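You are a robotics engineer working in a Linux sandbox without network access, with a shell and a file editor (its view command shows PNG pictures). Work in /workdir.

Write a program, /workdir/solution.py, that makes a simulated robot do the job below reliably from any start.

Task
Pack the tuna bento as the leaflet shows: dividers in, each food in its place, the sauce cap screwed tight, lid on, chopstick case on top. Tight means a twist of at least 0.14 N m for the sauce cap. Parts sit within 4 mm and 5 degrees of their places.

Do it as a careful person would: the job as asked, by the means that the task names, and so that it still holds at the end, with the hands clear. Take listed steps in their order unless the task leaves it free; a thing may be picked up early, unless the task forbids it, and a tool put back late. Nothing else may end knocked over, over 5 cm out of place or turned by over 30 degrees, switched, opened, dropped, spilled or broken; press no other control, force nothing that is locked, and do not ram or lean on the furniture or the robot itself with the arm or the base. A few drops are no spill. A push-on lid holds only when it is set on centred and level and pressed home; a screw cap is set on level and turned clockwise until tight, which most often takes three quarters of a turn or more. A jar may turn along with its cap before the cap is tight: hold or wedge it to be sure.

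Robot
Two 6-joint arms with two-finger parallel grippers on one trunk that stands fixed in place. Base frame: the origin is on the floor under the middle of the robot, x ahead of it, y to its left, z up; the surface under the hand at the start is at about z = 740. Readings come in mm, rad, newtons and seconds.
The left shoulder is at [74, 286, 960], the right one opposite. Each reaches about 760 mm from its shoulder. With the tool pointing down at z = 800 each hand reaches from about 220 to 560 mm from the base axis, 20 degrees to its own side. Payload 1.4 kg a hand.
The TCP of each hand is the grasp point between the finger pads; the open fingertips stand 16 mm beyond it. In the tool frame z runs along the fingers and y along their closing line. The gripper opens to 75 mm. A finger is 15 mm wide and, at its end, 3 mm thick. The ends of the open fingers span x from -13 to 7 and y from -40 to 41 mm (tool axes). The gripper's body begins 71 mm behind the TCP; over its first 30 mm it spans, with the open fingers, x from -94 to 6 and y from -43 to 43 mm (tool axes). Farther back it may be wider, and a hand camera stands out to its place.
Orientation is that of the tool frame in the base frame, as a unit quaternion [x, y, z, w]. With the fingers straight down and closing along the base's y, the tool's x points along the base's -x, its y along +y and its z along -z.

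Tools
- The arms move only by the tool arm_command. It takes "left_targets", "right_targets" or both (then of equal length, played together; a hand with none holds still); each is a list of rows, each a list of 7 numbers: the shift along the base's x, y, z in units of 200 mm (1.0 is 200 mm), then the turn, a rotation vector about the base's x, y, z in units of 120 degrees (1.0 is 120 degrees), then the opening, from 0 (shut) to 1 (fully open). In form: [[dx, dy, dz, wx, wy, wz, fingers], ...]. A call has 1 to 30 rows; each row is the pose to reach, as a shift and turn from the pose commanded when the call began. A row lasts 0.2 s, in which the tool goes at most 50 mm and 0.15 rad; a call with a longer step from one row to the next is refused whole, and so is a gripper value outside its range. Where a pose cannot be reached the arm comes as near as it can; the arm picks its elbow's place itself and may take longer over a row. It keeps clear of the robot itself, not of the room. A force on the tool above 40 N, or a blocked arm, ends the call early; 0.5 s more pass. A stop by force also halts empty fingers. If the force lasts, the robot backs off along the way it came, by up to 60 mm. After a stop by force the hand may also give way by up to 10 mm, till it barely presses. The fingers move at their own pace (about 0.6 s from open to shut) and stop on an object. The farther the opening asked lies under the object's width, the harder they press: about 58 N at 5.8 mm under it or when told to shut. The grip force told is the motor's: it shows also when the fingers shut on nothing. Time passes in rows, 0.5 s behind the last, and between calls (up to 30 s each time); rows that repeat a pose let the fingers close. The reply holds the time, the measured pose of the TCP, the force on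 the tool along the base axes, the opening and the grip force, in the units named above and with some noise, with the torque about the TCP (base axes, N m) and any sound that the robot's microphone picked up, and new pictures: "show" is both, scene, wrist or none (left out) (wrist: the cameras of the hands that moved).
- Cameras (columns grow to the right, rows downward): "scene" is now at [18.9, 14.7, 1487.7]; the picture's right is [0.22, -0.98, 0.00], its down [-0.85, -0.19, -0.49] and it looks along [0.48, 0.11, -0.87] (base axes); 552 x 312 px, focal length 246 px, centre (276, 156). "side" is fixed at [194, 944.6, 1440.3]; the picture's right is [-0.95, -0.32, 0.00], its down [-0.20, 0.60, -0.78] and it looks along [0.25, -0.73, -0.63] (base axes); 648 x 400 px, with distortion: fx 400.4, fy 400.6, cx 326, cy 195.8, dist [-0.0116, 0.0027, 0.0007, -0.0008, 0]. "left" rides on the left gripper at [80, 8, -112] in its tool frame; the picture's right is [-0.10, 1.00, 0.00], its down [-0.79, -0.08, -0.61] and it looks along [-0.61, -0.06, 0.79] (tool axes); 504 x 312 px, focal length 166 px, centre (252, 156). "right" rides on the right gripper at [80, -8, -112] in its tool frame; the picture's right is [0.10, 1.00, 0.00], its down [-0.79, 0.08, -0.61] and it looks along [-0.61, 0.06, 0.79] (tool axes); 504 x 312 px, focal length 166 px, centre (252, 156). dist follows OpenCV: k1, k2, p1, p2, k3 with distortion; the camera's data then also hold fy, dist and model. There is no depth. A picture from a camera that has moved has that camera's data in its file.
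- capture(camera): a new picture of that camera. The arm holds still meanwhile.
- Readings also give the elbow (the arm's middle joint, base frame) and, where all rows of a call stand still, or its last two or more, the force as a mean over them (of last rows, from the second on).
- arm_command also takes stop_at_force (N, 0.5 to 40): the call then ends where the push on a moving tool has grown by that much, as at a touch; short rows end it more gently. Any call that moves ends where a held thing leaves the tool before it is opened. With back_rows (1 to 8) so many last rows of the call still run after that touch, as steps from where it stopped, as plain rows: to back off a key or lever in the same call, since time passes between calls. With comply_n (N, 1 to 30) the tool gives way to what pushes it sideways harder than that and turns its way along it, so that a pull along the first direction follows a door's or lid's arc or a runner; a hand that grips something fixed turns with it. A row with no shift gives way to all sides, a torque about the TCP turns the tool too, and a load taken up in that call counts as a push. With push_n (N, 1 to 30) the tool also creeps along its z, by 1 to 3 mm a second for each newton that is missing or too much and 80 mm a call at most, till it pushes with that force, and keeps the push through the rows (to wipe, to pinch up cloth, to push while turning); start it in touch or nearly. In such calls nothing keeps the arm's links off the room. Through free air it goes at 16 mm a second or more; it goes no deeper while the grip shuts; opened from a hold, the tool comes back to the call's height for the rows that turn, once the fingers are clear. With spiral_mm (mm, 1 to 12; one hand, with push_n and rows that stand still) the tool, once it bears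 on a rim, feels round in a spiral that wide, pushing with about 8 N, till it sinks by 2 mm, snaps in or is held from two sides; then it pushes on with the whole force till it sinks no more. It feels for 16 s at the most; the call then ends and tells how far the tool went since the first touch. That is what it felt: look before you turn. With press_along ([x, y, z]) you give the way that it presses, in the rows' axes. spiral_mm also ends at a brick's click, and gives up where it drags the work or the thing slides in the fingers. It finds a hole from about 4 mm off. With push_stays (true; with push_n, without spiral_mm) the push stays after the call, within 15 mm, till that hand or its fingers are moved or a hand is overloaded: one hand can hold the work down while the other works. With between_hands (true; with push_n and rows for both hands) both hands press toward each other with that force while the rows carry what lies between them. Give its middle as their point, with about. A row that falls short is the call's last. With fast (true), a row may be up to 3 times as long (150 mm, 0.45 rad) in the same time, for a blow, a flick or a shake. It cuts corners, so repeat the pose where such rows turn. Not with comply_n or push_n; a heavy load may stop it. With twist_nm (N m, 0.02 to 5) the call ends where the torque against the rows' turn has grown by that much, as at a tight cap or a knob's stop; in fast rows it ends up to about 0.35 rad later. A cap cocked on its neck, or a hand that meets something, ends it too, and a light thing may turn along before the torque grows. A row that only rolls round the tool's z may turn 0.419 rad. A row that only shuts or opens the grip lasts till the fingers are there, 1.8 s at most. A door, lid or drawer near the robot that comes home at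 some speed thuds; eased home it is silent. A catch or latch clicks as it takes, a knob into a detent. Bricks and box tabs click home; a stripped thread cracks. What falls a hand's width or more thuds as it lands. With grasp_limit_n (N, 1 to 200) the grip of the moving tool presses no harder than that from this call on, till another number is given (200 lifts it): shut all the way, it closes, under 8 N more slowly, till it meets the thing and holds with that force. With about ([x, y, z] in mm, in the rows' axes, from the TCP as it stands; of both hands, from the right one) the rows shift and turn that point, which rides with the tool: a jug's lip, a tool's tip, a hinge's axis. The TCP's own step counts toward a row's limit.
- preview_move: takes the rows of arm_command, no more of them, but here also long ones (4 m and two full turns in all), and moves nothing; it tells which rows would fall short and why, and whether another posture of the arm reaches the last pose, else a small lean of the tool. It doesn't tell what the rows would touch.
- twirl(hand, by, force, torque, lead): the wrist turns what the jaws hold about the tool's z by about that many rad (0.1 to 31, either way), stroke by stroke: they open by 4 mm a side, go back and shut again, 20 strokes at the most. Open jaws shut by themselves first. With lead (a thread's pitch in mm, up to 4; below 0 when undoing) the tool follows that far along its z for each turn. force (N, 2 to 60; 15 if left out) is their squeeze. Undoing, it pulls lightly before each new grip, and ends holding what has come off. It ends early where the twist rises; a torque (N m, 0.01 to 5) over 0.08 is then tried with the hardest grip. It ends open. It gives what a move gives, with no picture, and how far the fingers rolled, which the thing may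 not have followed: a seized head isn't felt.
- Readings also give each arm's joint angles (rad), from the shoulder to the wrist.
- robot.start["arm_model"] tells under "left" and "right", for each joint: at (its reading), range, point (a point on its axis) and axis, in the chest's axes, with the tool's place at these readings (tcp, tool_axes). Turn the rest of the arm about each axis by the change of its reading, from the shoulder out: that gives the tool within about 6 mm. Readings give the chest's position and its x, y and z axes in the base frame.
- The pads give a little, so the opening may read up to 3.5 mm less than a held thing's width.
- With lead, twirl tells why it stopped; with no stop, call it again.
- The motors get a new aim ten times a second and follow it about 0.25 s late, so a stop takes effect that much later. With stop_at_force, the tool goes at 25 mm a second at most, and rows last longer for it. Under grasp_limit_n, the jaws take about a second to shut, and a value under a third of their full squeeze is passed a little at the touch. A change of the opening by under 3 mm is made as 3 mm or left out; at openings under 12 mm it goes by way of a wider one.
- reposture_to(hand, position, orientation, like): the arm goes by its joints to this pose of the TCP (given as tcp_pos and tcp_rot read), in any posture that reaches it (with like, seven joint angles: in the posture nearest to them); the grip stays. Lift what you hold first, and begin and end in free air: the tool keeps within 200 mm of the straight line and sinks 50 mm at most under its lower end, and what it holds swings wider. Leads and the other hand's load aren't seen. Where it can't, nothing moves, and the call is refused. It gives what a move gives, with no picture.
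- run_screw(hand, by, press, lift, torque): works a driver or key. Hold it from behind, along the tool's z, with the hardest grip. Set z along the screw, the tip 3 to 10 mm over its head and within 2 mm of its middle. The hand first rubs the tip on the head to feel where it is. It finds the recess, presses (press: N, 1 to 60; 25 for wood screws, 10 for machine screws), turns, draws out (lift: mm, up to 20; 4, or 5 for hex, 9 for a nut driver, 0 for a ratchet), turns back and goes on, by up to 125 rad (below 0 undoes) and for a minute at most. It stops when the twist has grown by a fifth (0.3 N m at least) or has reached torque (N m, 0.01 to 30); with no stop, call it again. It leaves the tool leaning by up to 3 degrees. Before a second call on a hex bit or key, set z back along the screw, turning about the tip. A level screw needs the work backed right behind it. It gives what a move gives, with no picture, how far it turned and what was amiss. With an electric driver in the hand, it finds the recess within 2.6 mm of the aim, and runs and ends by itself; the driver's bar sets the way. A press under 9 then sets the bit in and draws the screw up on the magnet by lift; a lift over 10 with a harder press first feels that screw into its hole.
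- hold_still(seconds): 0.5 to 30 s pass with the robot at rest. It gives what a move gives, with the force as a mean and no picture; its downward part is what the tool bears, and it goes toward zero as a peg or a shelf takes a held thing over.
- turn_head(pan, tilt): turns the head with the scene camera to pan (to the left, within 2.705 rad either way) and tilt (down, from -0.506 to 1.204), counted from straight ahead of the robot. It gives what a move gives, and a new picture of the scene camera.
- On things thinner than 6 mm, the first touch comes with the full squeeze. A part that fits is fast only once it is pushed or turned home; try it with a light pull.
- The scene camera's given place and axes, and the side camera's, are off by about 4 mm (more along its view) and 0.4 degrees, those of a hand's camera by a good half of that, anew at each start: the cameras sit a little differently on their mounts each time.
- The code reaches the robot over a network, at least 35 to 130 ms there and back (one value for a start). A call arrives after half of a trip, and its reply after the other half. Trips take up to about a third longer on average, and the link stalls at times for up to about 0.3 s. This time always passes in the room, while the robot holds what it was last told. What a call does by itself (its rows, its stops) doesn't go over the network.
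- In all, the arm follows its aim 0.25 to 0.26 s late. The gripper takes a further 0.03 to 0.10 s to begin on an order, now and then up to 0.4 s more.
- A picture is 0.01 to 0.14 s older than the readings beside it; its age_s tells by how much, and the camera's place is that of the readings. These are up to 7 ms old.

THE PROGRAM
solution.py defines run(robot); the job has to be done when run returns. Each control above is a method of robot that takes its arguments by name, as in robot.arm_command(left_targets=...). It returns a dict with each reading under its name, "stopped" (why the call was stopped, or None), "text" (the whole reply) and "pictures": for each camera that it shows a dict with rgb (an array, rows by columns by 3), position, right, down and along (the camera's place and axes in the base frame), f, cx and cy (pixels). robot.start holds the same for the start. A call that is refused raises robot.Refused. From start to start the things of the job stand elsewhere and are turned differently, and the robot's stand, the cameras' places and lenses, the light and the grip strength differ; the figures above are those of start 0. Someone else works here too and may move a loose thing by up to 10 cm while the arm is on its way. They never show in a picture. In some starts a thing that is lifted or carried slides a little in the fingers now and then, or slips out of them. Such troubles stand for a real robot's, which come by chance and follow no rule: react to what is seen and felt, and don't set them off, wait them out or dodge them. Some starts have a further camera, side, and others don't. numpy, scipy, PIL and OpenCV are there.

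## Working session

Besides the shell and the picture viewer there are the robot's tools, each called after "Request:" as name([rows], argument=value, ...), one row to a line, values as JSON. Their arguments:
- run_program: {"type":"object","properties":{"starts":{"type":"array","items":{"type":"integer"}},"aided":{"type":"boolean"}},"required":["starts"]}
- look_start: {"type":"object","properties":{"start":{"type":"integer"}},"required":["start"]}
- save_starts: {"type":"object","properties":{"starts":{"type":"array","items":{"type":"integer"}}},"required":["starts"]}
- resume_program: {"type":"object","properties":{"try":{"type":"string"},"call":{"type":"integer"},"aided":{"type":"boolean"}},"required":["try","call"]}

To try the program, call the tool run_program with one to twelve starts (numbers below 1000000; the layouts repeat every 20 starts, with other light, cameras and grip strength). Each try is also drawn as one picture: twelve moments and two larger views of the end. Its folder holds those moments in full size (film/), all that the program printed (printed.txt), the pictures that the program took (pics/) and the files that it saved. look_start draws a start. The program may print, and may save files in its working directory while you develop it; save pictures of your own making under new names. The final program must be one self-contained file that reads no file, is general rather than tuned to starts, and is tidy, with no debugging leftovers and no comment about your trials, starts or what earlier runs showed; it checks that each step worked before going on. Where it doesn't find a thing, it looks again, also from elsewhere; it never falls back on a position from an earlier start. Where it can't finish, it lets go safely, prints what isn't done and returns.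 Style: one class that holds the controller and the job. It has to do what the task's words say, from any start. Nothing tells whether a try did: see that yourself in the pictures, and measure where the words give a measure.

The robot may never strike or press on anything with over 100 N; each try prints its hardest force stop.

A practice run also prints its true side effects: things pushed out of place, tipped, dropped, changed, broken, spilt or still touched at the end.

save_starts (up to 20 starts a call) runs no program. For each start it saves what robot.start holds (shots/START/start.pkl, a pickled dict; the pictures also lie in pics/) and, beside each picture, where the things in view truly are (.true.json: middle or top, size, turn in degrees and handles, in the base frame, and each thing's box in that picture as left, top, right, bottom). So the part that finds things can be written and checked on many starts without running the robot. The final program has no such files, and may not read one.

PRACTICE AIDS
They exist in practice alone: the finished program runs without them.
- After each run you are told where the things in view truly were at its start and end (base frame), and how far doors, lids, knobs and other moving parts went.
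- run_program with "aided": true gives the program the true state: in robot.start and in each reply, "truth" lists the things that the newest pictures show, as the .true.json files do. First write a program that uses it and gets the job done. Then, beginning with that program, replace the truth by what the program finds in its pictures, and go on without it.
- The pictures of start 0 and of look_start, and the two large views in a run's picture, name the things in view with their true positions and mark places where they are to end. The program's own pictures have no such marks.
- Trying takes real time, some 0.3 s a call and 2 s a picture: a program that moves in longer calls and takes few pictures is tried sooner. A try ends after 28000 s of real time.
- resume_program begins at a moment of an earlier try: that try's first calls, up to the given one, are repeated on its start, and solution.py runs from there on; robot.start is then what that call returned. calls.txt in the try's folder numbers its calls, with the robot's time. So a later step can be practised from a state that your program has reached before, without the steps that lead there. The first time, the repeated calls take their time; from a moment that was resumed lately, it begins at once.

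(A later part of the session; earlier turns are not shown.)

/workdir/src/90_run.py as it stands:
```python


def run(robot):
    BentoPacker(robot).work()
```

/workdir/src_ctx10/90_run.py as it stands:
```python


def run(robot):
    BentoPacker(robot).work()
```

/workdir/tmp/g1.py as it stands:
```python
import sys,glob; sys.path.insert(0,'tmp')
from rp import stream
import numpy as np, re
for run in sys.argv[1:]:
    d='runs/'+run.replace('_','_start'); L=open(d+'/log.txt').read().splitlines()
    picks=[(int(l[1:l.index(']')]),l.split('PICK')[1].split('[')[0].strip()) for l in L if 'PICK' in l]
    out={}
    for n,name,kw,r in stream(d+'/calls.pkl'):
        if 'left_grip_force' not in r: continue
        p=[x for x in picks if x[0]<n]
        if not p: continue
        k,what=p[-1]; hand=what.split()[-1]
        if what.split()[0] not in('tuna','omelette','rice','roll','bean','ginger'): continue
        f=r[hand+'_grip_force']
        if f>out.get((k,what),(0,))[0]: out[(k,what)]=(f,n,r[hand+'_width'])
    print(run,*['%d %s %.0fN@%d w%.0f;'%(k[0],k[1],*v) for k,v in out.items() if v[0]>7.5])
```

Request:
run_program(starts=[207,227,247,267,287,307,327,347], aided=true)

```text
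start 207: the program ran to its end; ended at 531 s after 283 calls; force stops 0; side effects: none; picture: runs/043_start207/film.png
truly, at the start (base frame, mm): bento box middle [541.0, 205.0, 777.0], turned 71.0 degrees; long divider middle [386.0, 221.0, 767.0], turned -89.0 degrees; bento lid middle [442.0, 655.0, 761.0], turned -97.0 degrees; short divider middle [348.0, 221.0, 767.0], turned -89.0 degrees; short divider middle [310.0, 220.0, 767.0], turned -89.0 degrees; rice ball middle [538.0, -6.0, 764.0], turned 19.0 degrees; omelette slice middle [490.0, -179.0, 761.0], turned -167.0 degrees; cucumber roll middle [328.0, -101.0, 762.0], turned 112.0 degrees; rice ball middle [644.0, 12.0, 755.0], turned -162.0 degrees; omelette slice middle [440.0, -184.0, 761.0], turned 24.0 degrees; cucumber roll middle [294.0, -26.0, 762.0], turned 102.0 degrees; seared tuna slice middle [401.0, -62.0, 758.0], turned -88.0 degrees; seared tuna slice middle [469.0, -58.0, 758.0], turned -69.0 degrees; seared tuna slice middle [478.0, -122.0, 758.0], turned -89.0 degrees; bean cup middle [596.0, -231.0, 758.0], turned -122.0 degrees; ginger cup middle [373.0, -214.0, 763.0], turned 157.0 degrees
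truly, at the end (base frame, mm): bento box middle [541.0, 205.0, 777.0], turned 71.0 degrees; long divider middle [386.0, 221.0, 767.0], turned -89.0 degrees; bento lid middle [442.0, 655.0, 761.0], turned -97.0 degrees; short divider middle [348.0, 221.0, 767.0], turned -89.0 degrees; short divider middle [310.0, 220.0, 767.0], turned -89.0 degrees; rice ball middle [538.0, -6.0, 764.0], turned 18.0 degrees; omelette slice middle [491.0, -179.0, 761.0], turned -167.0 degrees; cucumber roll middle [399.0, -159.0, 762.0], turned 119.0 degrees; rice ball middle [644.0, 12.0, 755.0], turned -162.0 degrees; omelette slice middle [440.0, -183.0, 761.0], turned 24.0 degrees; cucumber roll middle [294.0, -26.0, 762.0], turned 102.0 degrees; seared tuna slice middle [400.0, -63.0, 758.0], turned -88.0 degrees; seared tuna slice middle [463.0, -60.0, 758.0], turned -69.0 degrees; seared tuna slice middle [478.0, -122.0, 758.0], turned -89.0 degrees; bean cup middle [596.0, -232.0, 758.0], turned -122.0 degrees; ginger cup middle [373.0, -214.0, 763.0], turned 157.0 degrees
[283] t=531 done survey  real 634 cpu 26

start 227: the program ran to its end; ended at 490 s after 255 calls; force stops 0; side effects: bento egg0 broken; picture: runs/043_start227/film.png
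truly, at the start (base frame, mm): bento box middle [541.0, 205.0, 777.0], turned 71.0 degrees; long divider middle [386.0, 221.0, 767.0], turned -89.0 degrees; bento lid middle [442.0, 655.0, 761.0], turned -97.0 degrees; short divider middle [348.0, 221.0, 767.0], turned -89.0 degrees; short divider middle [310.0, 220.0, 767.0], turned -89.0 degrees; rice ball middle [538.0, -6.0, 764.0], turned 19.0 degrees; omelette slice middle [490.0, -179.0, 761.0], turned -167.0 degrees; cucumber roll middle [328.0, -101.0, 762.0], turned 112.0 degrees; rice ball middle [644.0, 12.0, 755.0], turned -162.0 degrees; omelette slice middle [440.0, -184.0, 761.0], turned 24.0 degrees; cucumber roll middle [294.0, -26.0, 762.0], turned 102.0 degrees; seared tuna slice middle [401.0, -62.0, 758.0], turned -88.0 degrees; seared tuna slice middle [469.0, -58.0, 758.0], turned -69.0 degrees; seared tuna slice middle [478.0, -122.0, 758.0], turned -89.0 degrees; bean cup middle [596.0, -231.0, 758.0], turned -122.0 degrees; ginger cup middle [373.0, -214.0, 763.0], turned 157.0 degrees
truly, at the end (base frame, mm): bento box middle [541.0, 205.0, 777.0], turned 71.0 degrees; long divider middle [386.0, 221.0, 767.0], turned -89.0 degrees; bento lid middle [442.0, 655.0, 761.0], turned -97.0 degrees; short divider middle [348.0, 221.0, 767.0], turned -89.0 degrees; short divider middle [310.0, 220.0, 767.0], turned -89.0 degrees; rice ball middle [538.0, -7.0, 764.0], turned 18.0 degrees; omelette slice middle [491.0, -180.0, 761.0], turned -166.0 degrees; cucumber roll middle [353.0, -164.0, 762.0], turned 113.0 degrees; rice ball middle [644.0, 12.0, 755.0], turned -162.0 degrees; omelette slice middle [441.0, -184.0, 761.0], turned 25.0 degrees; cucumber roll middle [294.0, -26.0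, 762.0], turned 102.0 degrees; seared tuna slice middle [401.0, -62.0, 758.0], turned -88.0 degrees; seared tuna slice middle [467.0, -59.0, 758.0], turned -69.0 degrees; seared tuna slice middle [477.0, -122.0, 758.0], turned -89.0 degrees; bean cup middle [596.0, -231.0, 758.0], turned -122.0 degrees; ginger cup middle [373.0, -214.0, 763.0], turned 157.0 degrees
[255] t=490 done survey  real 539 cpu 26

start 247: the program ran to its end; ended at 631 s after 360 calls; force stops 0; side effects: bento egg0 broken; bento roll0 broken; picture: runs/043_start247/film.png
truly, at the start (base frame, mm): bento box middle [541.0, 205.0, 777.0], turned 71.0 degrees; long divider middle [386.0, 221.0, 767.0], turned -89.0 degrees; bento lid middle [442.0, 655.0, 761.0], turned -97.0 degrees; short divider middle [348.0, 221.0, 767.0], turned -89.0 degrees; short divider middle [310.0, 220.0, 767.0], turned -89.0 degrees; rice ball middle [538.0, -6.0, 764.0], turned 19.0 degrees; omelette slice middle [490.0, -179.0, 761.0], turned -167.0 degrees; cucumber roll middle [328.0, -101.0, 762.0], turned 112.0 degrees; rice ball middle [644.0, 12.0, 755.0], turned -162.0 degrees; omelette slice middle [440.0, -184.0, 761.0], turned 24.0 degrees; cucumber roll middle [294.0, -26.0, 762.0], turned 102.0 degrees; seared tuna slice middle [401.0, -62.0, 758.0], turned -88.0 degrees; seared tuna slice middle [469.0, -58.0, 758.0], turned -69.0 degrees; seared tuna slice middle [478.0, -122.0, 758.0], turned -89.0 degrees; bean cup middle [596.0, -231.0, 758.0], turned -122.0 degrees; ginger cup middle [373.0, -214.0, 763.0], turned 157.0 degrees
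truly, at the end (base frame, mm): bento box middle [541.0, 205.0, 777.0], turned 71.0 degrees; long divider middle [386.0, 221.0, 767.0], turned -89.0 degrees; bento lid middle [442.0, 655.0, 761.0], turned -97.0 degrees; short divider middle [348.0, 221.0, 767.0], turned -89.0 degrees; short divider middle [310.0, 220.0, 767.0], turned -89.0 degrees; rice ball middle [538.0, -6.0, 764.0], turned 19.0 degrees; omelette slice middle [490.0, -179.0, 761.0], turned -167.0 degrees; cucumber roll middle [331.0, -102.0, 762.0], turned 121.0 degrees; rice ball middle [644.0, 12.0, 755.0], turned -162.0 degrees; omelette slice middle [439.0, -182.0, 761.0], turned 25.0 degrees; cucumber roll middle [294.0, -26.0, 762.0], turned 102.0 degrees; seared tuna slice middle [401.0, -62.0, 758.0], turned -88.0 degrees; seared tuna slice middle [469.0, -58.0, 758.0], turned -69.0 degrees; seared tuna slice middle [476.0, -122.0, 758.0], turned -90.0 degrees; bean cup middle [596.0, -232.0, 758.0], turned -122.0 degrees; ginger cup middle [373.0, -214.0, 763.0], turned 157.0 degrees
[360] t=631 done survey  real 755 cpu 25

start 267: the program ran to its end; ended at 465 s after 297 calls; force stops 0; side effects: bento roll0 broken; picture: runs/043_start267/film.png
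truly, at the start (base frame, mm): bento box middle [541.0, 205.0, 777.0], turned 71.0 degrees; long divider middle [386.0, 221.0, 767.0], turned -89.0 degrees; bento lid middle [442.0, 655.0, 761.0], turned -97.0 degrees; short divider middle [348.0, 221.0, 767.0], turned -89.0 degrees; short divider middle [310.0, 220.0, 767.0], turned -89.0 degrees; rice ball middle [538.0, -6.0, 764.0], turned 19.0 degrees; omelette slice middle [490.0, -179.0, 761.0], turned -167.0 degrees; cucumber roll middle [328.0, -101.0, 762.0], turned 112.0 degrees; rice ball middle [644.0, 12.0, 755.0], turned -162.0 degrees; omelette slice middle [440.0, -184.0, 761.0], turned 24.0 degrees; cucumber roll middle [294.0, -26.0, 762.0], turned 102.0 degrees; seared tuna slice middle [401.0, -62.0, 758.0], turned -88.0 degrees; seared tuna slice middle [469.0, -58.0, 758.0], turned -69.0 degrees; seared tuna slice middle [478.0, -122.0, 758.0], turned -89.0 degrees; bean cup middle [596.0, -231.0, 758.0], turned -122.0 degrees; ginger cup middle [373.0, -214.0, 763.0], turned 157.0 degrees
truly, at the end (base frame, mm): bento box middle [541.0, 205.0, 777.0], turned 71.0 degrees; long divider middle [386.0, 221.0, 767.0], turned -89.0 degrees; bento lid middle [442.0, 655.0, 761.0], turned -97.0 degrees; short divider middle [348.0, 221.0, 767.0], turned -89.0 degrees; short divider middle [310.0, 220.0, 767.0], turned -89.0 degrees; rice ball middle [539.0, -6.0, 764.0], turned 18.0 degrees; omelette slice middle [491.0, -179.0, 761.0], turned -166.0 degrees; cucumber roll middle [328.0, -101.0, 762.0], turned 109.0 degrees; rice ball middle [644.0, 12.0, 755.0], turned -162.0 degrees; omelette slice middle [441.0, -185.0, 761.0], turned 25.0 degrees; cucumber roll middle [294.0, -26.0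, 762.0], turned 102.0 degrees; seared tuna slice middle [401.0, -62.0, 758.0], turned -88.0 degrees; seared tuna slice middle [469.0, -58.0, 758.0], turned -69.0 degrees; seared tuna slice middle [478.0, -122.0, 758.0], turned -89.0 degrees; bean cup middle [596.0, -232.0, 758.0], turned -122.0 degrees; ginger cup middle [373.0, -214.0, 763.0], turned 157.0 degrees
[297] t=465 done survey  real 541 cpu 27

start 287: the program ran to its end; ended at 494 s after 257 calls; force stops 0; side effects: none; picture: runs/043_start287/film.png
truly, at the start (base frame, mm): bento box middle [541.0, 205.0, 777.0], turned 71.0 degrees; long divider middle [386.0, 221.0, 767.0], turned -89.0 degrees; bento lid middle [442.0, 655.0, 761.0], turned -97.0 degrees; short divider middle [348.0, 221.0, 767.0], turned -89.0 degrees; short divider middle [310.0, 220.0, 767.0], turned -89.0 degrees; rice ball middle [538.0, -6.0, 764.0], turned 19.0 degrees; omelette slice middle [490.0, -179.0, 761.0], turned -167.0 degrees; cucumber roll middle [328.0, -101.0, 762.0], turned 112.0 degrees; rice ball middle [644.0, 12.0, 755.0], turned -162.0 degrees; omelette slice middle [440.0, -184.0, 761.0], turned 24.0 degrees; cucumber roll middle [294.0, -26.0, 762.0], turned 102.0 degrees; seared tuna slice middle [401.0, -62.0, 758.0], turned -88.0 degrees; seared tuna slice middle [469.0, -58.0, 758.0], turned -69.0 degrees; seared tuna slice middle [478.0, -122.0, 758.0], turned -89.0 degrees; bean cup middle [596.0, -231.0, 758.0], turned -122.0 degrees; ginger cup middle [373.0, -214.0, 763.0], turned 157.0 degrees
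truly, at the end (base frame, mm): bento box middle [541.0, 205.0, 777.0], turned 71.0 degrees; long divider middle [386.0, 222.0, 767.0], turned -89.0 degrees; bento lid middle [441.0, 655.0, 761.0], turned -97.0 degrees; short divider middle [348.0, 221.0, 767.0], turned -89.0 degrees; short divider middle [310.0, 220.0, 767.0], turned -89.0 degrees; rice ball middle [538.0, -6.0, 764.0], turned 19.0 degrees; omelette slice middle [490.0, -178.0, 761.0], turned -166.0 degrees; cucumber roll middle [328.0, -101.0, 762.0], turned 115.0 degrees; rice ball middle [644.0, 12.0, 755.0], turned -162.0 degrees; omelette slice middle [439.0, -182.0, 761.0], turned 25.0 degrees; cucumber roll middle [294.0, -26.0, 762.0], turned 102.0 degrees; seared tuna slice middle [401.0, -62.0, 758.0], turned -88.0 degrees; seared tuna slice middle [555.0, -77.0, 758.0], turned -72.0 degrees; seared tuna slice middle [476.0, -122.0, 758.0], turned -90.0 degrees; bean cup middle [596.0, -231.0, 758.0], turned -121.0 degrees; ginger cup middle [373.0, -214.0, 763.0], turned 157.0 degrees
[257] t=494 done survey  real 559 cpu 25

start 307: the program ran to its end; ended at 550 s after 356 calls; force stops 0; side effects: bento roll0 broken; bento tuna2 broken; picture: runs/043_start307/film.png
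truly, at the start (base frame, mm): bento box middle [541.0, 205.0, 777.0], turned 71.0 degrees; long divider middle [386.0, 221.0, 767.0], turned -89.0 degrees; bento lid middle [442.0, 655.0, 761.0], turned -97.0 degrees; short divider middle [348.0, 221.0, 767.0], turned -89.0 degrees; short divider middle [310.0, 220.0, 767.0], turned -89.0 degrees; rice ball middle [538.0, -6.0, 764.0], turned 19.0 degrees; omelette slice middle [490.0, -179.0, 761.0], turned -167.0 degrees; cucumber roll middle [328.0, -101.0, 762.0], turned 112.0 degrees; rice ball middle [644.0, 12.0, 755.0], turned -162.0 degrees; omelette slice middle [440.0, -184.0, 761.0], turned 24.0 degrees; cucumber roll middle [294.0, -26.0, 762.0], turned 102.0 degrees; seared tuna slice middle [401.0, -62.0, 758.0], turned -88.0 degrees; seared tuna slice middle [469.0, -58.0, 758.0], turned -69.0 degrees; seared tuna slice middle [478.0, -122.0, 758.0], turned -89.0 degrees; bean cup middle [596.0, -231.0, 758.0], turned -122.0 degrees; ginger cup middle [373.0, -214.0, 763.0], turned 157.0 degrees
truly, at the end (base frame, mm): bento box middle [541.0, 205.0, 777.0], turned 71.0 degrees; long divider middle [386.0, 221.0, 767.0], turned -89.0 degrees; bento lid middle [442.0, 655.0, 761.0], turned -97.0 degrees; short divider middle [348.0, 221.0, 767.0], turned -89.0 degrees; short divider middle [310.0, 220.0, 767.0], turned -89.0 degrees; rice ball middle [539.0, -4.0, 764.0], turned 19.0 degrees; omelette slice middle [491.0, -180.0, 761.0], turned -167.0 degrees; cucumber roll middle [329.0, -100.0, 762.0], turned 106.0 degrees; rice ball middle [644.0, 12.0, 755.0], turned -162.0 degrees; omelette slice middle [441.0, -185.0, 761.0], turned 24.0 degrees; cucumber roll middle [294.0, -26.0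, 762.0], turned 102.0 degrees; seared tuna slice middle [401.0, -62.0, 758.0], turned -88.0 degrees; seared tuna slice middle [469.0, -58.0, 758.0], turned -70.0 degrees; seared tuna slice middle [480.0, -122.0, 758.0], turned -90.0 degrees; bean cup middle [596.0, -232.0, 758.0], turned -122.0 degrees; ginger cup middle [373.0, -214.0, 763.0], turned 157.0 degrees
[356] t=550 done survey  real 638 cpu 24

start 327: the program ran to its end; ended at 667 s after 414 calls; force stops 0; side effects: bento egg0 broken; bento egg1 broken; picture: runs/043_start327/film.png
truly, at the start (base frame, mm): bento box middle [541.0, 205.0, 777.0], turned 71.0 degrees; long divider middle [386.0, 221.0, 767.0], turned -89.0 degrees; bento lid middle [442.0, 655.0, 761.0], turned -97.0 degrees; short divider middle [348.0, 221.0, 767.0], turned -89.0 degrees; short divider middle [310.0, 220.0, 767.0], turned -89.0 degrees; rice ball middle [538.0, -6.0, 764.0], turned 19.0 degrees; omelette slice middle [490.0, -179.0, 761.0], turned -167.0 degrees; cucumber roll middle [328.0, -101.0, 762.0], turned 112.0 degrees; rice ball middle [644.0, 12.0, 755.0], turned -162.0 degrees; omelette slice middle [440.0, -184.0, 761.0], turned 24.0 degrees; cucumber roll middle [294.0, -26.0, 762.0], turned 102.0 degrees; seared tuna slice middle [401.0, -62.0, 758.0], turned -88.0 degrees; seared tuna slice middle [469.0, -58.0, 758.0], turned -69.0 degrees; seared tuna slice middle [478.0, -122.0, 758.0], turned -89.0 degrees; bean cup middle [596.0, -231.0, 758.0], turned -122.0 degrees; ginger cup middle [373.0, -214.0, 763.0], turned 157.0 degrees
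truly, at the end (base frame, mm): bento box middle [541.0, 205.0, 777.0], turned 71.0 degrees; long divider middle [386.0, 221.0, 767.0], turned -89.0 degrees; bento lid middle [442.0, 655.0, 761.0], turned -97.0 degrees; short divider middle [348.0, 221.0, 767.0], turned -89.0 degrees; short divider middle [310.0, 220.0, 767.0], turned -89.0 degrees; rice ball middle [539.0, -7.0, 764.0], turned 18.0 degrees; omelette slice middle [491.0, -180.0, 761.0], turned -167.0 degrees; cucumber roll middle [326.0, -104.0, 762.0], turned 106.0 degrees; rice ball middle [644.0, 12.0, 755.0], turned -162.0 degrees; omelette slice middle [440.0, -182.0, 761.0], turned 24.0 degrees; cucumber roll middle [294.0, -26.0, 762.0], turned 102.0 degrees; seared tuna slice middle [397.0, -62.0, 758.0], turned -89.0 degrees; seared tuna slice middle [469.0, -58.0, 758.0], turned -69.0 degrees; seared tuna slice middle [478.0, -122.0, 758.0], turned -89.0 degrees; bean cup middle [596.0, -232.0, 758.0], turned -122.0 degrees; ginger cup middle [373.0, -214.0, 763.0], turned 157.0 degrees
[414] t=667 done survey  real 728 cpu 24

start 347: the program ran to its end; ended at 527 s after 295 calls; force stops 0; side effects: none; picture: runs/043_start347/film.png
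truly, at the start (base frame, mm): bento box middle [541.0, 205.0, 777.0], turned 71.0 degrees; long divider middle [386.0, 221.0, 767.0], turned -89.0 degrees; bento lid middle [442.0, 655.0, 761.0], turned -97.0 degrees; short divider middle [348.0, 221.0, 767.0], turned -89.0 degrees; short divider middle [310.0, 220.0, 767.0], turned -89.0 degrees; rice ball middle [538.0, -6.0, 764.0], turned 19.0 degrees; omelette slice middle [490.0, -179.0, 761.0], turned -167.0 degrees; cucumber roll middle [328.0, -101.0, 762.0], turned 112.0 degrees; rice ball middle [644.0, 12.0, 755.0], turned -162.0 degrees; omelette slice middle [440.0, -184.0, 761.0], turned 24.0 degrees; cucumber roll middle [294.0, -26.0, 762.0], turned 102.0 degrees; seared tuna slice middle [401.0, -62.0, 758.0], turned -88.0 degrees; seared tuna slice middle [469.0, -58.0, 758.0], turned -69.0 degrees; seared tuna slice middle [478.0, -122.0, 758.0], turned -89.0 degrees; bean cup middle [596.0, -231.0, 758.0], turned -122.0 degrees; ginger cup middle [373.0, -214.0, 763.0], turned 157.0 degrees
truly, at the end (base frame, mm): bento box middle [541.0, 205.0, 777.0], turned 71.0 degrees; long divider middle [386.0, 221.0, 767.0], turned -89.0 degrees; bento lid middle [442.0, 655.0, 761.0], turned -97.0 degrees; short divider middle [348.0, 221.0, 767.0], turned -89.0 degrees; short divider middle [310.0, 220.0, 767.0], turned -89.0 degrees; rice ball middle [538.0, -6.0, 764.0], turned 18.0 degrees; omelette slice middle [490.0, -179.0, 761.0], turned -167.0 degrees; cucumber roll middle [330.0, -100.0, 762.0], turned 110.0 degrees; rice ball middle [644.0, 12.0, 755.0], turned -162.0 degrees; omelette slice middle [440.0, -183.0, 761.0], turned 24.0 degrees; cucumber roll middle [294.0, -26.0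, 762.0], turned 102.0 degrees; seared tuna slice middle [401.0, -62.0, 758.0], turned -89.0 degrees; seared tuna slice middle [469.0, -58.0, 758.0], turned -69.0 degrees; seared tuna slice middle [537.0, -143.0, 758.0], turned -90.0 degrees; bean cup middle [596.0, -232.0, 758.0], turned -122.0 degrees; ginger cup middle [373.0, -214.0, 763.0], turned 157.0 degrees
[295] t=527 done survey  real 558 cpu 24
```

```bash
cd /workdir && for s in 207 227 247 267 287 307 327 347; do echo "== $s"; grep -h "^GRIP" runs/043_start$s/log.txt | sed -E 's/\([0-9.]+\)//g; s/^GRIP //' | cut -c1-215; done
```

```text
== 207
0 tuna 44.0 41.4/7 41.4/7 | 42.2/4 42.6/4 | 42.9/2 42.9/3 | 42.6/4 42.6/4 | 42.2/4 42.2/5 | 42.9/3 42.9/2 | 42.6/4 42.6/3 | 42.2/4 42.2/4 | 42.9/2 42.9/4 | 42.6/4 42.6/4
0 omelette 42.0 40.3/5 40.3/5 | 40.7/3 40.7/3 | 40.7/4 40.7/4 | 41.0/2 41.0/2 | 40.7/4 40.7/3 | 40.3/4 40.3/4 | 39.9/6 39.9/7 | 40.7/4 40.7/4 | 41.0/2 41.0/2 | 40.7/3 40.7/4
0 roll 32.0 27.4/4 27.4/4 | 28.1/3 28.1/3 | 28.1/3 28.1/3 | 27.7/3 28.1/3 | 27.7/3 27.7/4 | 28.5/3 28.5/3 | 28.1/3 28.1/3 | 28.1/2 28.1/3 | 27.7/3 27.7/3 | 27.7/3 27.7/3
0 rice ball 48.0 47.1/3 47.1/3 | 46.7/4 46.7/4 | 46.7/4 46.7/4 | 46.4/4 46.4/5 | 47.1/3 47.1/3 | 45.2/12 46.0/7 | 46.7/3 46.7/4 | 46.7/5 46.7/5 | 46.4/5 46.4/5 | 47.1/4 47.1/3
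0 tuna 44.0 41.4/7 41.4/7 | 42.9/2 42.9/2 | 41.8/6 41.8/6 | 42.6/4 42.6/4 | 42.9/2 42.9/3 | 42.6/4 42.6/4 | 42.2/5 42.2/4 | 42.9/3 42.9/2 | 40.3/18 39.1/7 | 38.0/8 39.1/7
0 omelette 42.0 39.5/7 39.5/8 | 40.3/4 40.3/4 | 41.0/3 41.0/3 | 39.5/7 39.5/8 | 40.3/4 40.3/4 | 41.0/2 41.0/3 | 40.7/3 40.7/4 | 41.0/2 41.0/2 | 40.7/4 40.7/4 | 41.0/2 41.0/3
== 227
1 tuna 44.0 42.6/4 42.6/3 | 42.2/4 42.2/4 | 42.9/3 42.9/2 | 42.4/4 42.4/4 | 42.9/3 42.9/2 | 42.6/3 42.6/4 | 42.9/3 42.9/2 | 42.6/3 42.6/4 | 42.2/4 42.2/4 | 42.7/3 42.7/3
1 omelette 42.0 40.0/6 40.0/6 | 39.7/7 39.7/7 | 39.4/0 39.4/0 | 37.3/0 37.3/0 | 38.2/0 38.2/0 | 37.3/0 37.3/0 | 37.3/0 37.3/0 | 37.3/0 37.3/0 | 37.3/0 37.3/0 | 38.4/0 38.4/0
1 rice ball 48.0 46.9/2 46.9/3 | 46.6/4 46.6/4 | 47.0/2 47.0/2 | 46.6/4 46.6/3 | 46.4/5 46.4/5 | 46.9/3 46.9/3 | 46.6/4 46.6/3 | 47.0/3 47.0/2 | 46.6/3 46.6/3 | 46.4/4 46.4/4
1 tuna 44.0 42.9/3 42.9/2 | 42.6/4 42.6/4 | 42.9/2 42.9/2 | 42.6/3 42.6/3 | 42.2/4 42.2/4 | 41.8/6 41.8/6 | 42.6/3 42.6/4 | 42.9/2 42.9/2 | 41.4/7 41.4/6 | 42.2/4 42.2/4
1 omelette 42.0 40.2/4 40.2/5 | 39.7/7 39.7/7 | 40.3/4 40.3/4 | 41.0/2 41.0/3 | 40.5/4 40.5/4 | 41.0/3 41.0/2 | 40.5/4 40.5/4 | 40.3/4 40.3/5 | 40.8/3 40.8/3 | 40.5/4 40.5/4
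== 247
2 tuna 44.0 42.6/4 42.6/4 42.6/4 | 42.6/5 42.6/5 42.6/5 | 42.3/5 42.3/5 42.3/5 | 43.1/3 43.1/3 43.1/3 | 42.6/4 42.6/4 42.6/4 | 42.6/4 42.6/4 42.6/4 | 43.1/3 43.1/2 43.1/3 | 42.6/4 42.6/4 42.6/4 | 41.7/8 41.7/8 41.7/
2 omelette 42.0 40.6/5 40.6/5 40.6/5 | 40.6/5 40.6/5 40.6/6 | 40.6/6 40.6/5 40.6/5 | 41.2/3 40.9/3 40.9/3 | 40.9/4 40.9/4 40.9/4 | 40.6/5 40.6/5 40.6/5 | 40.6/5 40.6/6 40.6/5 | 40.6/6 40.6/5 40.6/5 | 41.2/3 41.2/3 4
2 roll 32.0 26.9/5 26.6/6 26.6/6 | 27.4/4 27.7/4 27.7/3 | 26.6/5 22.7/22 23.5/7 | 29.4/0 22.1/4 23.5/7 | 27.4/1 23.8/7 23.8/7 | 29.7/0 23.2/7 23.2/7 | 27.4/1 22.4/8 23.0/7 | 30.0/0 23.2/6 23.2/6 | 27.4/1 21.8/4 22.7
2 rice ball 48.0 47.3/2 47.3/2 47.3/2 | 46.8/3 46.8/3 46.8/4 | 46.8/4 46.8/4 46.8/4 | 47.0/3 47.0/3 47.0/3 | 46.8/4 46.8/4 46.8/4 | 46.5/4 46.5/4 46.5/5 | 46.5/5 46.5/5 46.5/5 | 47.0/3 47.0/3 47.0/3 | 46.8/4 46.8/4 
2 tuna 44.0 43.1/2 43.1/2 43.1/2 | 42.8/3 42.8/3 42.8/4 | 42.6/5 42.6/5 42.6/4 | 42.6/4 42.6/5 42.6/5 | 42.3/5 42.6/5 42.6/5 | 42.0/7 42.0/7 42.0/8 | 42.6/4 42.6/4 42.6/4 | 42.6/5 42.6/4 42.6/5 | 42.6/5 42.6/5 42.6/
2 omelette 42.0 40.3/6 40.3/6 40.3/6 | 40.9/3 40.9/4 40.9/4 | 41.2/3 41.2/2 41.2/2 | 40.9/4 40.9/3 40.9/3 | 36.1/37 36.4/8 36.4/7 | 38.6/0 36.7/7 36.7/7 | 39.8/0 37.5/3 37.5/4 | 38.6/0 36.7/8 36.7/8 | 39.5/0 36.7/7 
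== 267
3 tuna 44.0 42.0/6 42.0/6 | 42.0/6 42.0/6 | 42.0/6 42.0/5 | 42.0/6 42.0/6 | 42.0/5 42.0/6 | 42.0/5 42.0/6 | 42.0/6 42.0/5 | 42.0/5 42.0/5 | 42.0/6 42.0/6 | 42.0/6 42.0/5
3 omelette 42.0 40.0/6 40.0/6 | 40.2/6 40.2/6 | 40.2/6 40.2/6 | 40.2/5 40.2/6 | 40.2/6 40.2/6 | 40.2/5 40.2/5 | 40.2/6 40.2/6 | 40.2/6 40.2/6 | 40.2/6 40.2/6 | 40.2/5 40.2/6
3 roll 32.0 29.5/1 29.5/1 | 29.8/2 29.8/1 | 28.0/3 28.0/3 | 29.2/1 29.2/1 | 29.5/1 29.5/1 | 29.8/1 29.8/1 | 28.5/2 28.5/3 | 29.8/1 29.8/2 | 29.0/0 29.0/0 | 29.0/0 29.0/0
3 rice ball 48.0 46.0/5 46.0/6 | 45.5/8 45.5/7 | 46.2/4 46.2/4 | 46.0/4 46.0/5 | 46.0/5 46.0/5 | 46.0/5 46.0/5 | 45.5/7 45.5/7 | 46.2/4 46.2/4 | 46.0/5 46.0/4 | 46.0/5 46.0/6
3 tuna 44.0 42.0/6 42.0/6 | 42.0/5 42.0/6 | 42.0/6 42.0/5 | 42.0/6 42.0/6 | 42.0/6 42.0/5 | 42.0/5 42.0/6 | 42.0/6 42.0/5 | 42.0/6 42.0/6 | 42.0/5 42.0/6 | 42.0/6 42.0/6
3 omelette 42.0 40.0/6 40.0/6 | 40.2/6 40.2/6 | 40.2/5 40.2/5 | 40.2/6 40.2/6 | 40.2/6 40.2/6 | 40.2/6 40.2/5 | 40.2/5 40.2/6 | 40.2/6 40.2/6 | 40.2/6 40.2/5 | 40.2/6 40.2/6
== 287
4 omelette 42.0 39.5/6 39.8/6 | 40.6/4 40.6/4 | 40.9/2 40.9/2 | 40.6/3 40.6/3 | 40.9/3 40.9/2 | 40.6/4 40.6/4 | 40.9/3 40.9/2 | 40.6/4 40.6/3 | 40.9/2 40.9/2 | 40.6/4 40.6/4
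4 roll 32.0 29.1/2 29.1/2 | 30.2/1 30.2/2 | 30.5/2 30.5/1 | 26.9/6 24.9/7 | 26.9/2 26.9/3 | 27.4/2 27.4/2 | 27.7/2 27.7/2 | 27.2/3 27.2/3 | 27.4/2 27.4/2 | 25.5/5 25.5/5
4 rice ball 48.0 46.8/2 46.8/3 | 46.5/3 46.5/3 | 46.2/4 46.2/4 | 47.3/1 47.3/1 | 46.8/3 46.8/2 | 46.5/4 46.5/4 | 46.8/3 46.8/3 | 47.3/2 47.3/1 | 47.3/1 47.3/1 | 46.8/2 46.8/2
4 tuna 44.0 42.6/4 42.6/4 | 42.3/5 42.3/4 | 42.8/3 42.8/3 | 42.6/4 42.6/4 | 42.3/5 42.3/5 | 42.8/3 42.8/3 | 43.1/2 43.1/2 | 43.4/2 43.4/2 | 43.7/1 43.7/1 | 42.3/5 42.3/5
4 omelette 42.0 41.7/1 41.7/1 | 40.6/4 40.6/4 | 40.9/3 40.9/3 | 40.6/4 40.6/4 | 40.6/5 40.6/5 | 40.3/4 40.3/5 | 40.9/3 40.9/3 | 40.6/4 40.6/4 | 41.2/3 41.2/3 | 40.9/4 40.9/4
== 307
5 tuna 44.0 42.2/6 42.2/6 42.2/6 | 42.2/7 42.2/6 42.2/6 | 42.2/6 42.2/6 42.2/6 | 42.2/5 42.2/6 42.2/5 | 42.2/6 42.2/5 42.2/6 | 42.2/6 42.2/6 42.2/6 | 42.2/6 42.2/5 42.2/6 | 42.2/6 42.2/6 42.2/6 | 42.2/6 42.2/6 42.2/
5 omelette 42.0 40.3/6 40.3/6 40.3/5 | 40.3/6 40.3/6 40.3/6 | 40.3/6 40.3/5 40.3/5 | 40.3/6 40.3/6 40.3/6 | 40.3/5 40.3/6 40.3/5 | 40.3/6 40.3/5 40.3/6 | 40.3/6 40.3/6 40.3/6 | 40.3/6 40.3/5 40.3/5 | 40.3/6 40.3/6 4
5 roll 32.0 29.6/1 27.4/5 27.4/5 | 29.6/2 28.9/2 28.9/2 | 28.1/3 28.1/3 28.1/3 | 29.6/1 23.3/19 23.7/8 | 29.6/0 22.9/7 22.9/8 | 29.2/0 25.5/2 25.5/2 | 29.6/0 22.9/7 22.9/7 | 29.2/0 23.3/6 23.7/6 | 29.6/0 22.6/21 22.
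5 rice ball 48.0 45.1/10 45.1/7 45.1/7 | 45.9/4 45.9/4 45.9/4 | 45.1/7 45.1/6 45.1/6 | 45.9/4 45.9/4 45.9/4 | 45.1/6 45.1/6 45.1/6 | 45.9/4 45.9/4 45.9/3 | 45.1/6 45.1/6 45.1/6 | 45.9/3 45.9/4 45.9/4 | 45.1/6 45.1/6
5 tuna 44.0 41.8/7 41.8/7 41.8/8 | 41.1/0 38.1/6 38.1/6 | 41.1/0 38.1/6 38.1/6 | 41.1/0 38.1/6 38.1/6 | 41.1/0 38.5/6 38.5/6 | 41.4/0 38.5/6 38.5/6 | 41.4/0 38.5/6 38.5/6 | 41.4/0 38.5/5 38.5/6 | 41.4/0 38.5/6 38.5/
5 omelette 42.0 40.0/8 40.0/8 40.0/8 | 40.0/8 40.0/8 40.0/8 | 40.0/8 40.0/8 40.0/8 | 40.0/8 40.0/7 40.0/7 | 40.3/6 40.3/6 40.3/6 | 40.3/6 40.3/6 40.3/6 | 40.3/6 40.3/6 40.3/6 | 40.3/6 40.3/6 40.3/6 | 40.3/6 40.3/6 4
== 327
6 tuna 44.0 44.9/0 42.1/6 42.1/6 42.1/6 | 45.1/0 42.8/4 42.7/3 42.7/4 | 44.7/0 42.6/5 42.6/3 42.6/4 | 44.5/0 42.4/5 42.4/5 42.4/4 | 45.4/0 42.3/5 42.3/5 42.3/6 | 45.4/0 42.3/6 42.1/5 42.1/5 | 45.2/0 42.1/6 42.1/5 42
6 omelette 42.0 42.1/0 40.3/5 40.3/6 40.3/6 | 43.3/0 40.3/6 40.3/6 40.3/6 | 41.4/1 40.2/0 37.0/4 37.0/5 | 43.0/0 39.1/0 36.4/8 36.4/8 | 43.4/0 39.3/0 36.5/6 36.5/7 | 43.5/0 40.5/0 37.2/3 37.2/4 | 41.2/0 38.4/1 35.8/
6 roll 32.0 31.4/0 28.0/3 28.0/3 28.0/3 | 33.0/0 29.3/1 25.8/6 25.8/6 | 32.8/0 29.1/1 25.9/5 25.9/6 | 32.9/0 29.1/2 27.2/4 27.2/4 | 34.0/0 28.4/2 26.9/2 27.0/4 | 33.0/0 29.3/1 27.3/3 27.2/3 | 33.2/0 29.3/1 25.8/6 25
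6 rice ball 48.0 48.9/0 46.6/5 46.6/4 46.6/4 | 48.6/0 46.5/4 46.5/5 46.5/5 | 49.6/0 46.3/5 46.3/5 46.3/5 | 49.4/0 46.3/6 46.3/6 46.3/5 | 49.3/0 46.2/6 46.2/5 46.2/6 | 49.1/0 46.8/3 46.8/3 46.8/3 | 48.9/0 46.1/7 46.1
6 tuna 44.0 44.2/1 41.4/9 41.7/7 41.7/7 | 44.7/0 41.9/6 41.9/6 41.9/6 | 44.9/0 41.9/6 41.9/6 41.9/6 | 44.9/0 42.0/6 42.0/6 42.0/6 | 44.9/0 42.0/6 42.0/6 42.0/6 | 44.9/0 42.6/4 42.6/4 42.6/3 | 44.7/0 41.9/7 41.9/6 41
6 omelette 42.0 41.6/1 40.0/0 36.7/4 36.7/4 | 42.7/0 38.6/0 36.0/8 36.0/7 | 43.0/0 39.1/0 36.3/7 36.3/6 | 44.2/0 38.2/0 36.8/3 36.8/3 | 42.8/0 38.8/0 36.1/7 36.1/7 | 43.1/0 39.1/0 36.3/6 36.3/6 | 43.3/0 39.2/0 36.3/
== 347
7 tuna 44.0 39.0/0 39.0/0 | 39.0/0 39.0/0 | 39.0/0 39.0/0 | 39.0/0 39.0/0 | 39.0/0 39.0/0 | 39.0/0 39.0/0 | 39.0/0 39.0/0 | 39.0/0 39.0/0 | 39.0/0 39.0/0 | 39.0/0 39.0/0
7 omelette 42.0 40.0/7 40.2/6 | 39.8/21 40.2/7 | 40.0/8 40.0/8 | 40.8/4 40.8/5 | 40.6/5 40.6/5 | 40.6/5 40.6/5 | 41.1/2 41.1/3 | 40.8/4 40.8/4 | 40.6/5 40.6/5 | 40.6/5 40.6/5
7 roll 32.0 28.6/3 28.6/2 | 26.9/6 26.8/5 | 26.9/5 27.0/5 | 27.0/5 27.0/5 | 27.0/4 27.0/5 | 27.0/5 27.0/4 | 27.0/5 27.2/5 | 27.2/4 27.2/5 | 27.2/4 27.2/4 | 27.2/5 27.3/5
7 rice ball 48.0 47.1/4 47.1/4 | 46.8/5 46.8/5 | 47.3/3 47.3/3 | 47.1/3 47.1/4 | 46.8/4 46.8/4 | 46.7/5 46.7/5 | 46.5/5 46.5/5 | 46.5/6 46.5/5 | 46.5/5 46.5/5 | 47.1/3 47.1/4
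7 tuna 44.0 42.0/7 42.0/7 | 41.9/8 42.0/7 | 42.6/4 42.6/4 | 42.6/5 42.6/5 | 42.5/4 42.5/5 | 43.0/4 43.0/3 | 42.6/4 42.6/4 | 42.5/5 42.6/5 | 42.5/5 42.4/5 | 43.0/2 43.0/3
7 omelette 42.0 41.0/3 41.0/4 | 39.0/19 40.0/7 | 40.8/4 40.8/4 | 40.6/5 40.6/4 | 40.6/5 40.6/5 | 41.0/3 41.0/3 | 39.8/10 40.0/7 | 40.8/3 40.8/4 | 41.2/2 41.2/2 | 41.0/4 41.0/3
```

```bash
cd /workdir && ls && wc -l src/* && cat build.sh && cat exp/g1.py
```

```text
__pycache__
build.sh
ctl.py
dev.py
exp
geo.py
harness.py
kin.py
lg.sh
lib.py
mk.sh
mock.py
mont.py
pics
runs
sb.sh
shots
solution.py
src
src_ctx10
src_ctx11
src_ctx12
src_ctx13
src_ctx14
src_ctx4
src_ctx5
src_ctx6
src_ctx7
src_ctx8
src_ctx9
start0
summ.py
tmp
up.py
    75 src/00_head.py
   106 src/05_arm.py
   159 src/10_shapes.py
   290 src/15_vision.py
    55 src/16_room.py
    81 src/17_match.py
    91 src/18_grips.py
   171 src/20_class.py
   170 src/25_track.py
   267 src/27_find.py
   137 src/30_plan.py
   387 src/35_hands.py
   580 src/40_job.py
     4 src/90_run.py
  2573 total
#!/bin/bash
# ./build.sh            -> final solution.py ; ./build.sh exp/NAME.py -> solution.py with dev harness
cd /workdir; cat src/[0-8]*.py > lib.py
if [ -z "$1" ]; then cat lib.py src/90_run.py > solution.py
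elif [ "$1" != lib ]; then (echo "import os; os.environ['OMP_NUM_THREADS']=os.environ['OPENBLAS_NUM_THREADS']='1'"; cat lib.py harness.py "$1") > solution.py; fi
class Done(Exception): pass
def experiment(s):
    s.quiet=True; go(s,'survey'); mode=int(os.getcwd().split('start')[-1])//20%10
    def grasp(hand,th,g):
        out=[]; arm=s.arms[hand]; W=g.width; t=lambda:s.robot.t
        def do(w,**k):
            t0=t(); s.fingers(hand,w,**k); return '%.1f/%.0f(%.1f)'%(arm.width,arm.squeeze,t()-t0)
        for rep in range(10):
            if mode==0: r=[do(0,grasp_limit_n=3.5),do(0)]
            if mode==1: r=[do(W-3,grasp_limit_n=3.5),do(W-3)]
            if mode==2: r=[do(W-3,grasp_limit_n=3.5),do(0),do(0)]
            if mode==3: r=[do(W-2.5,grasp_limit_n=200),do(W-2.5)]
            if mode==4: r=[do(0,grasp_limit_n=1.5),do(0)]
            if mode==5: r=[do(W-2.5,grasp_limit_n=200),do(0,grasp_limit_n=3.5),do(0)]
            if mode==6: r=[do(W+1,grasp_limit_n=3.5),do(W-2.2),do(W-5.4),do(0)]
            if mode==7: r=[do(W-4.5,grasp_limit_n=3.5),do(W-4.5)]
            out.append(' '.join(r)); s.fingers(hand,g.opening)
        print('GRIP',mode,th.kind,W,' | '.join(out)); raise Done
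    s.grasp=grasp
    for kind in ('tuna','omelette','roll','rice ball','bean cup','tuna','omelette','roll'):
        ths=[t for t in s.of(kind) if t.pose is not None and not t.doubtful and not t.tries]
        ways=[(s.plan(h,t,lambda g:(s.where(t)[None],np.array([2.*(g.width<28)])),False,8),t) for t in ths for h in ['right']]
        ways=[w for w in ways if w[0]]
        if not ways: continue
        w,th=min(ways,key=lambda w:w[0].cost); th.tries=1
        try: s.take(th,w)
        except Done: s.withdraw(w.hand)
        except RuntimeError as e: print(e); s.back_off()
```

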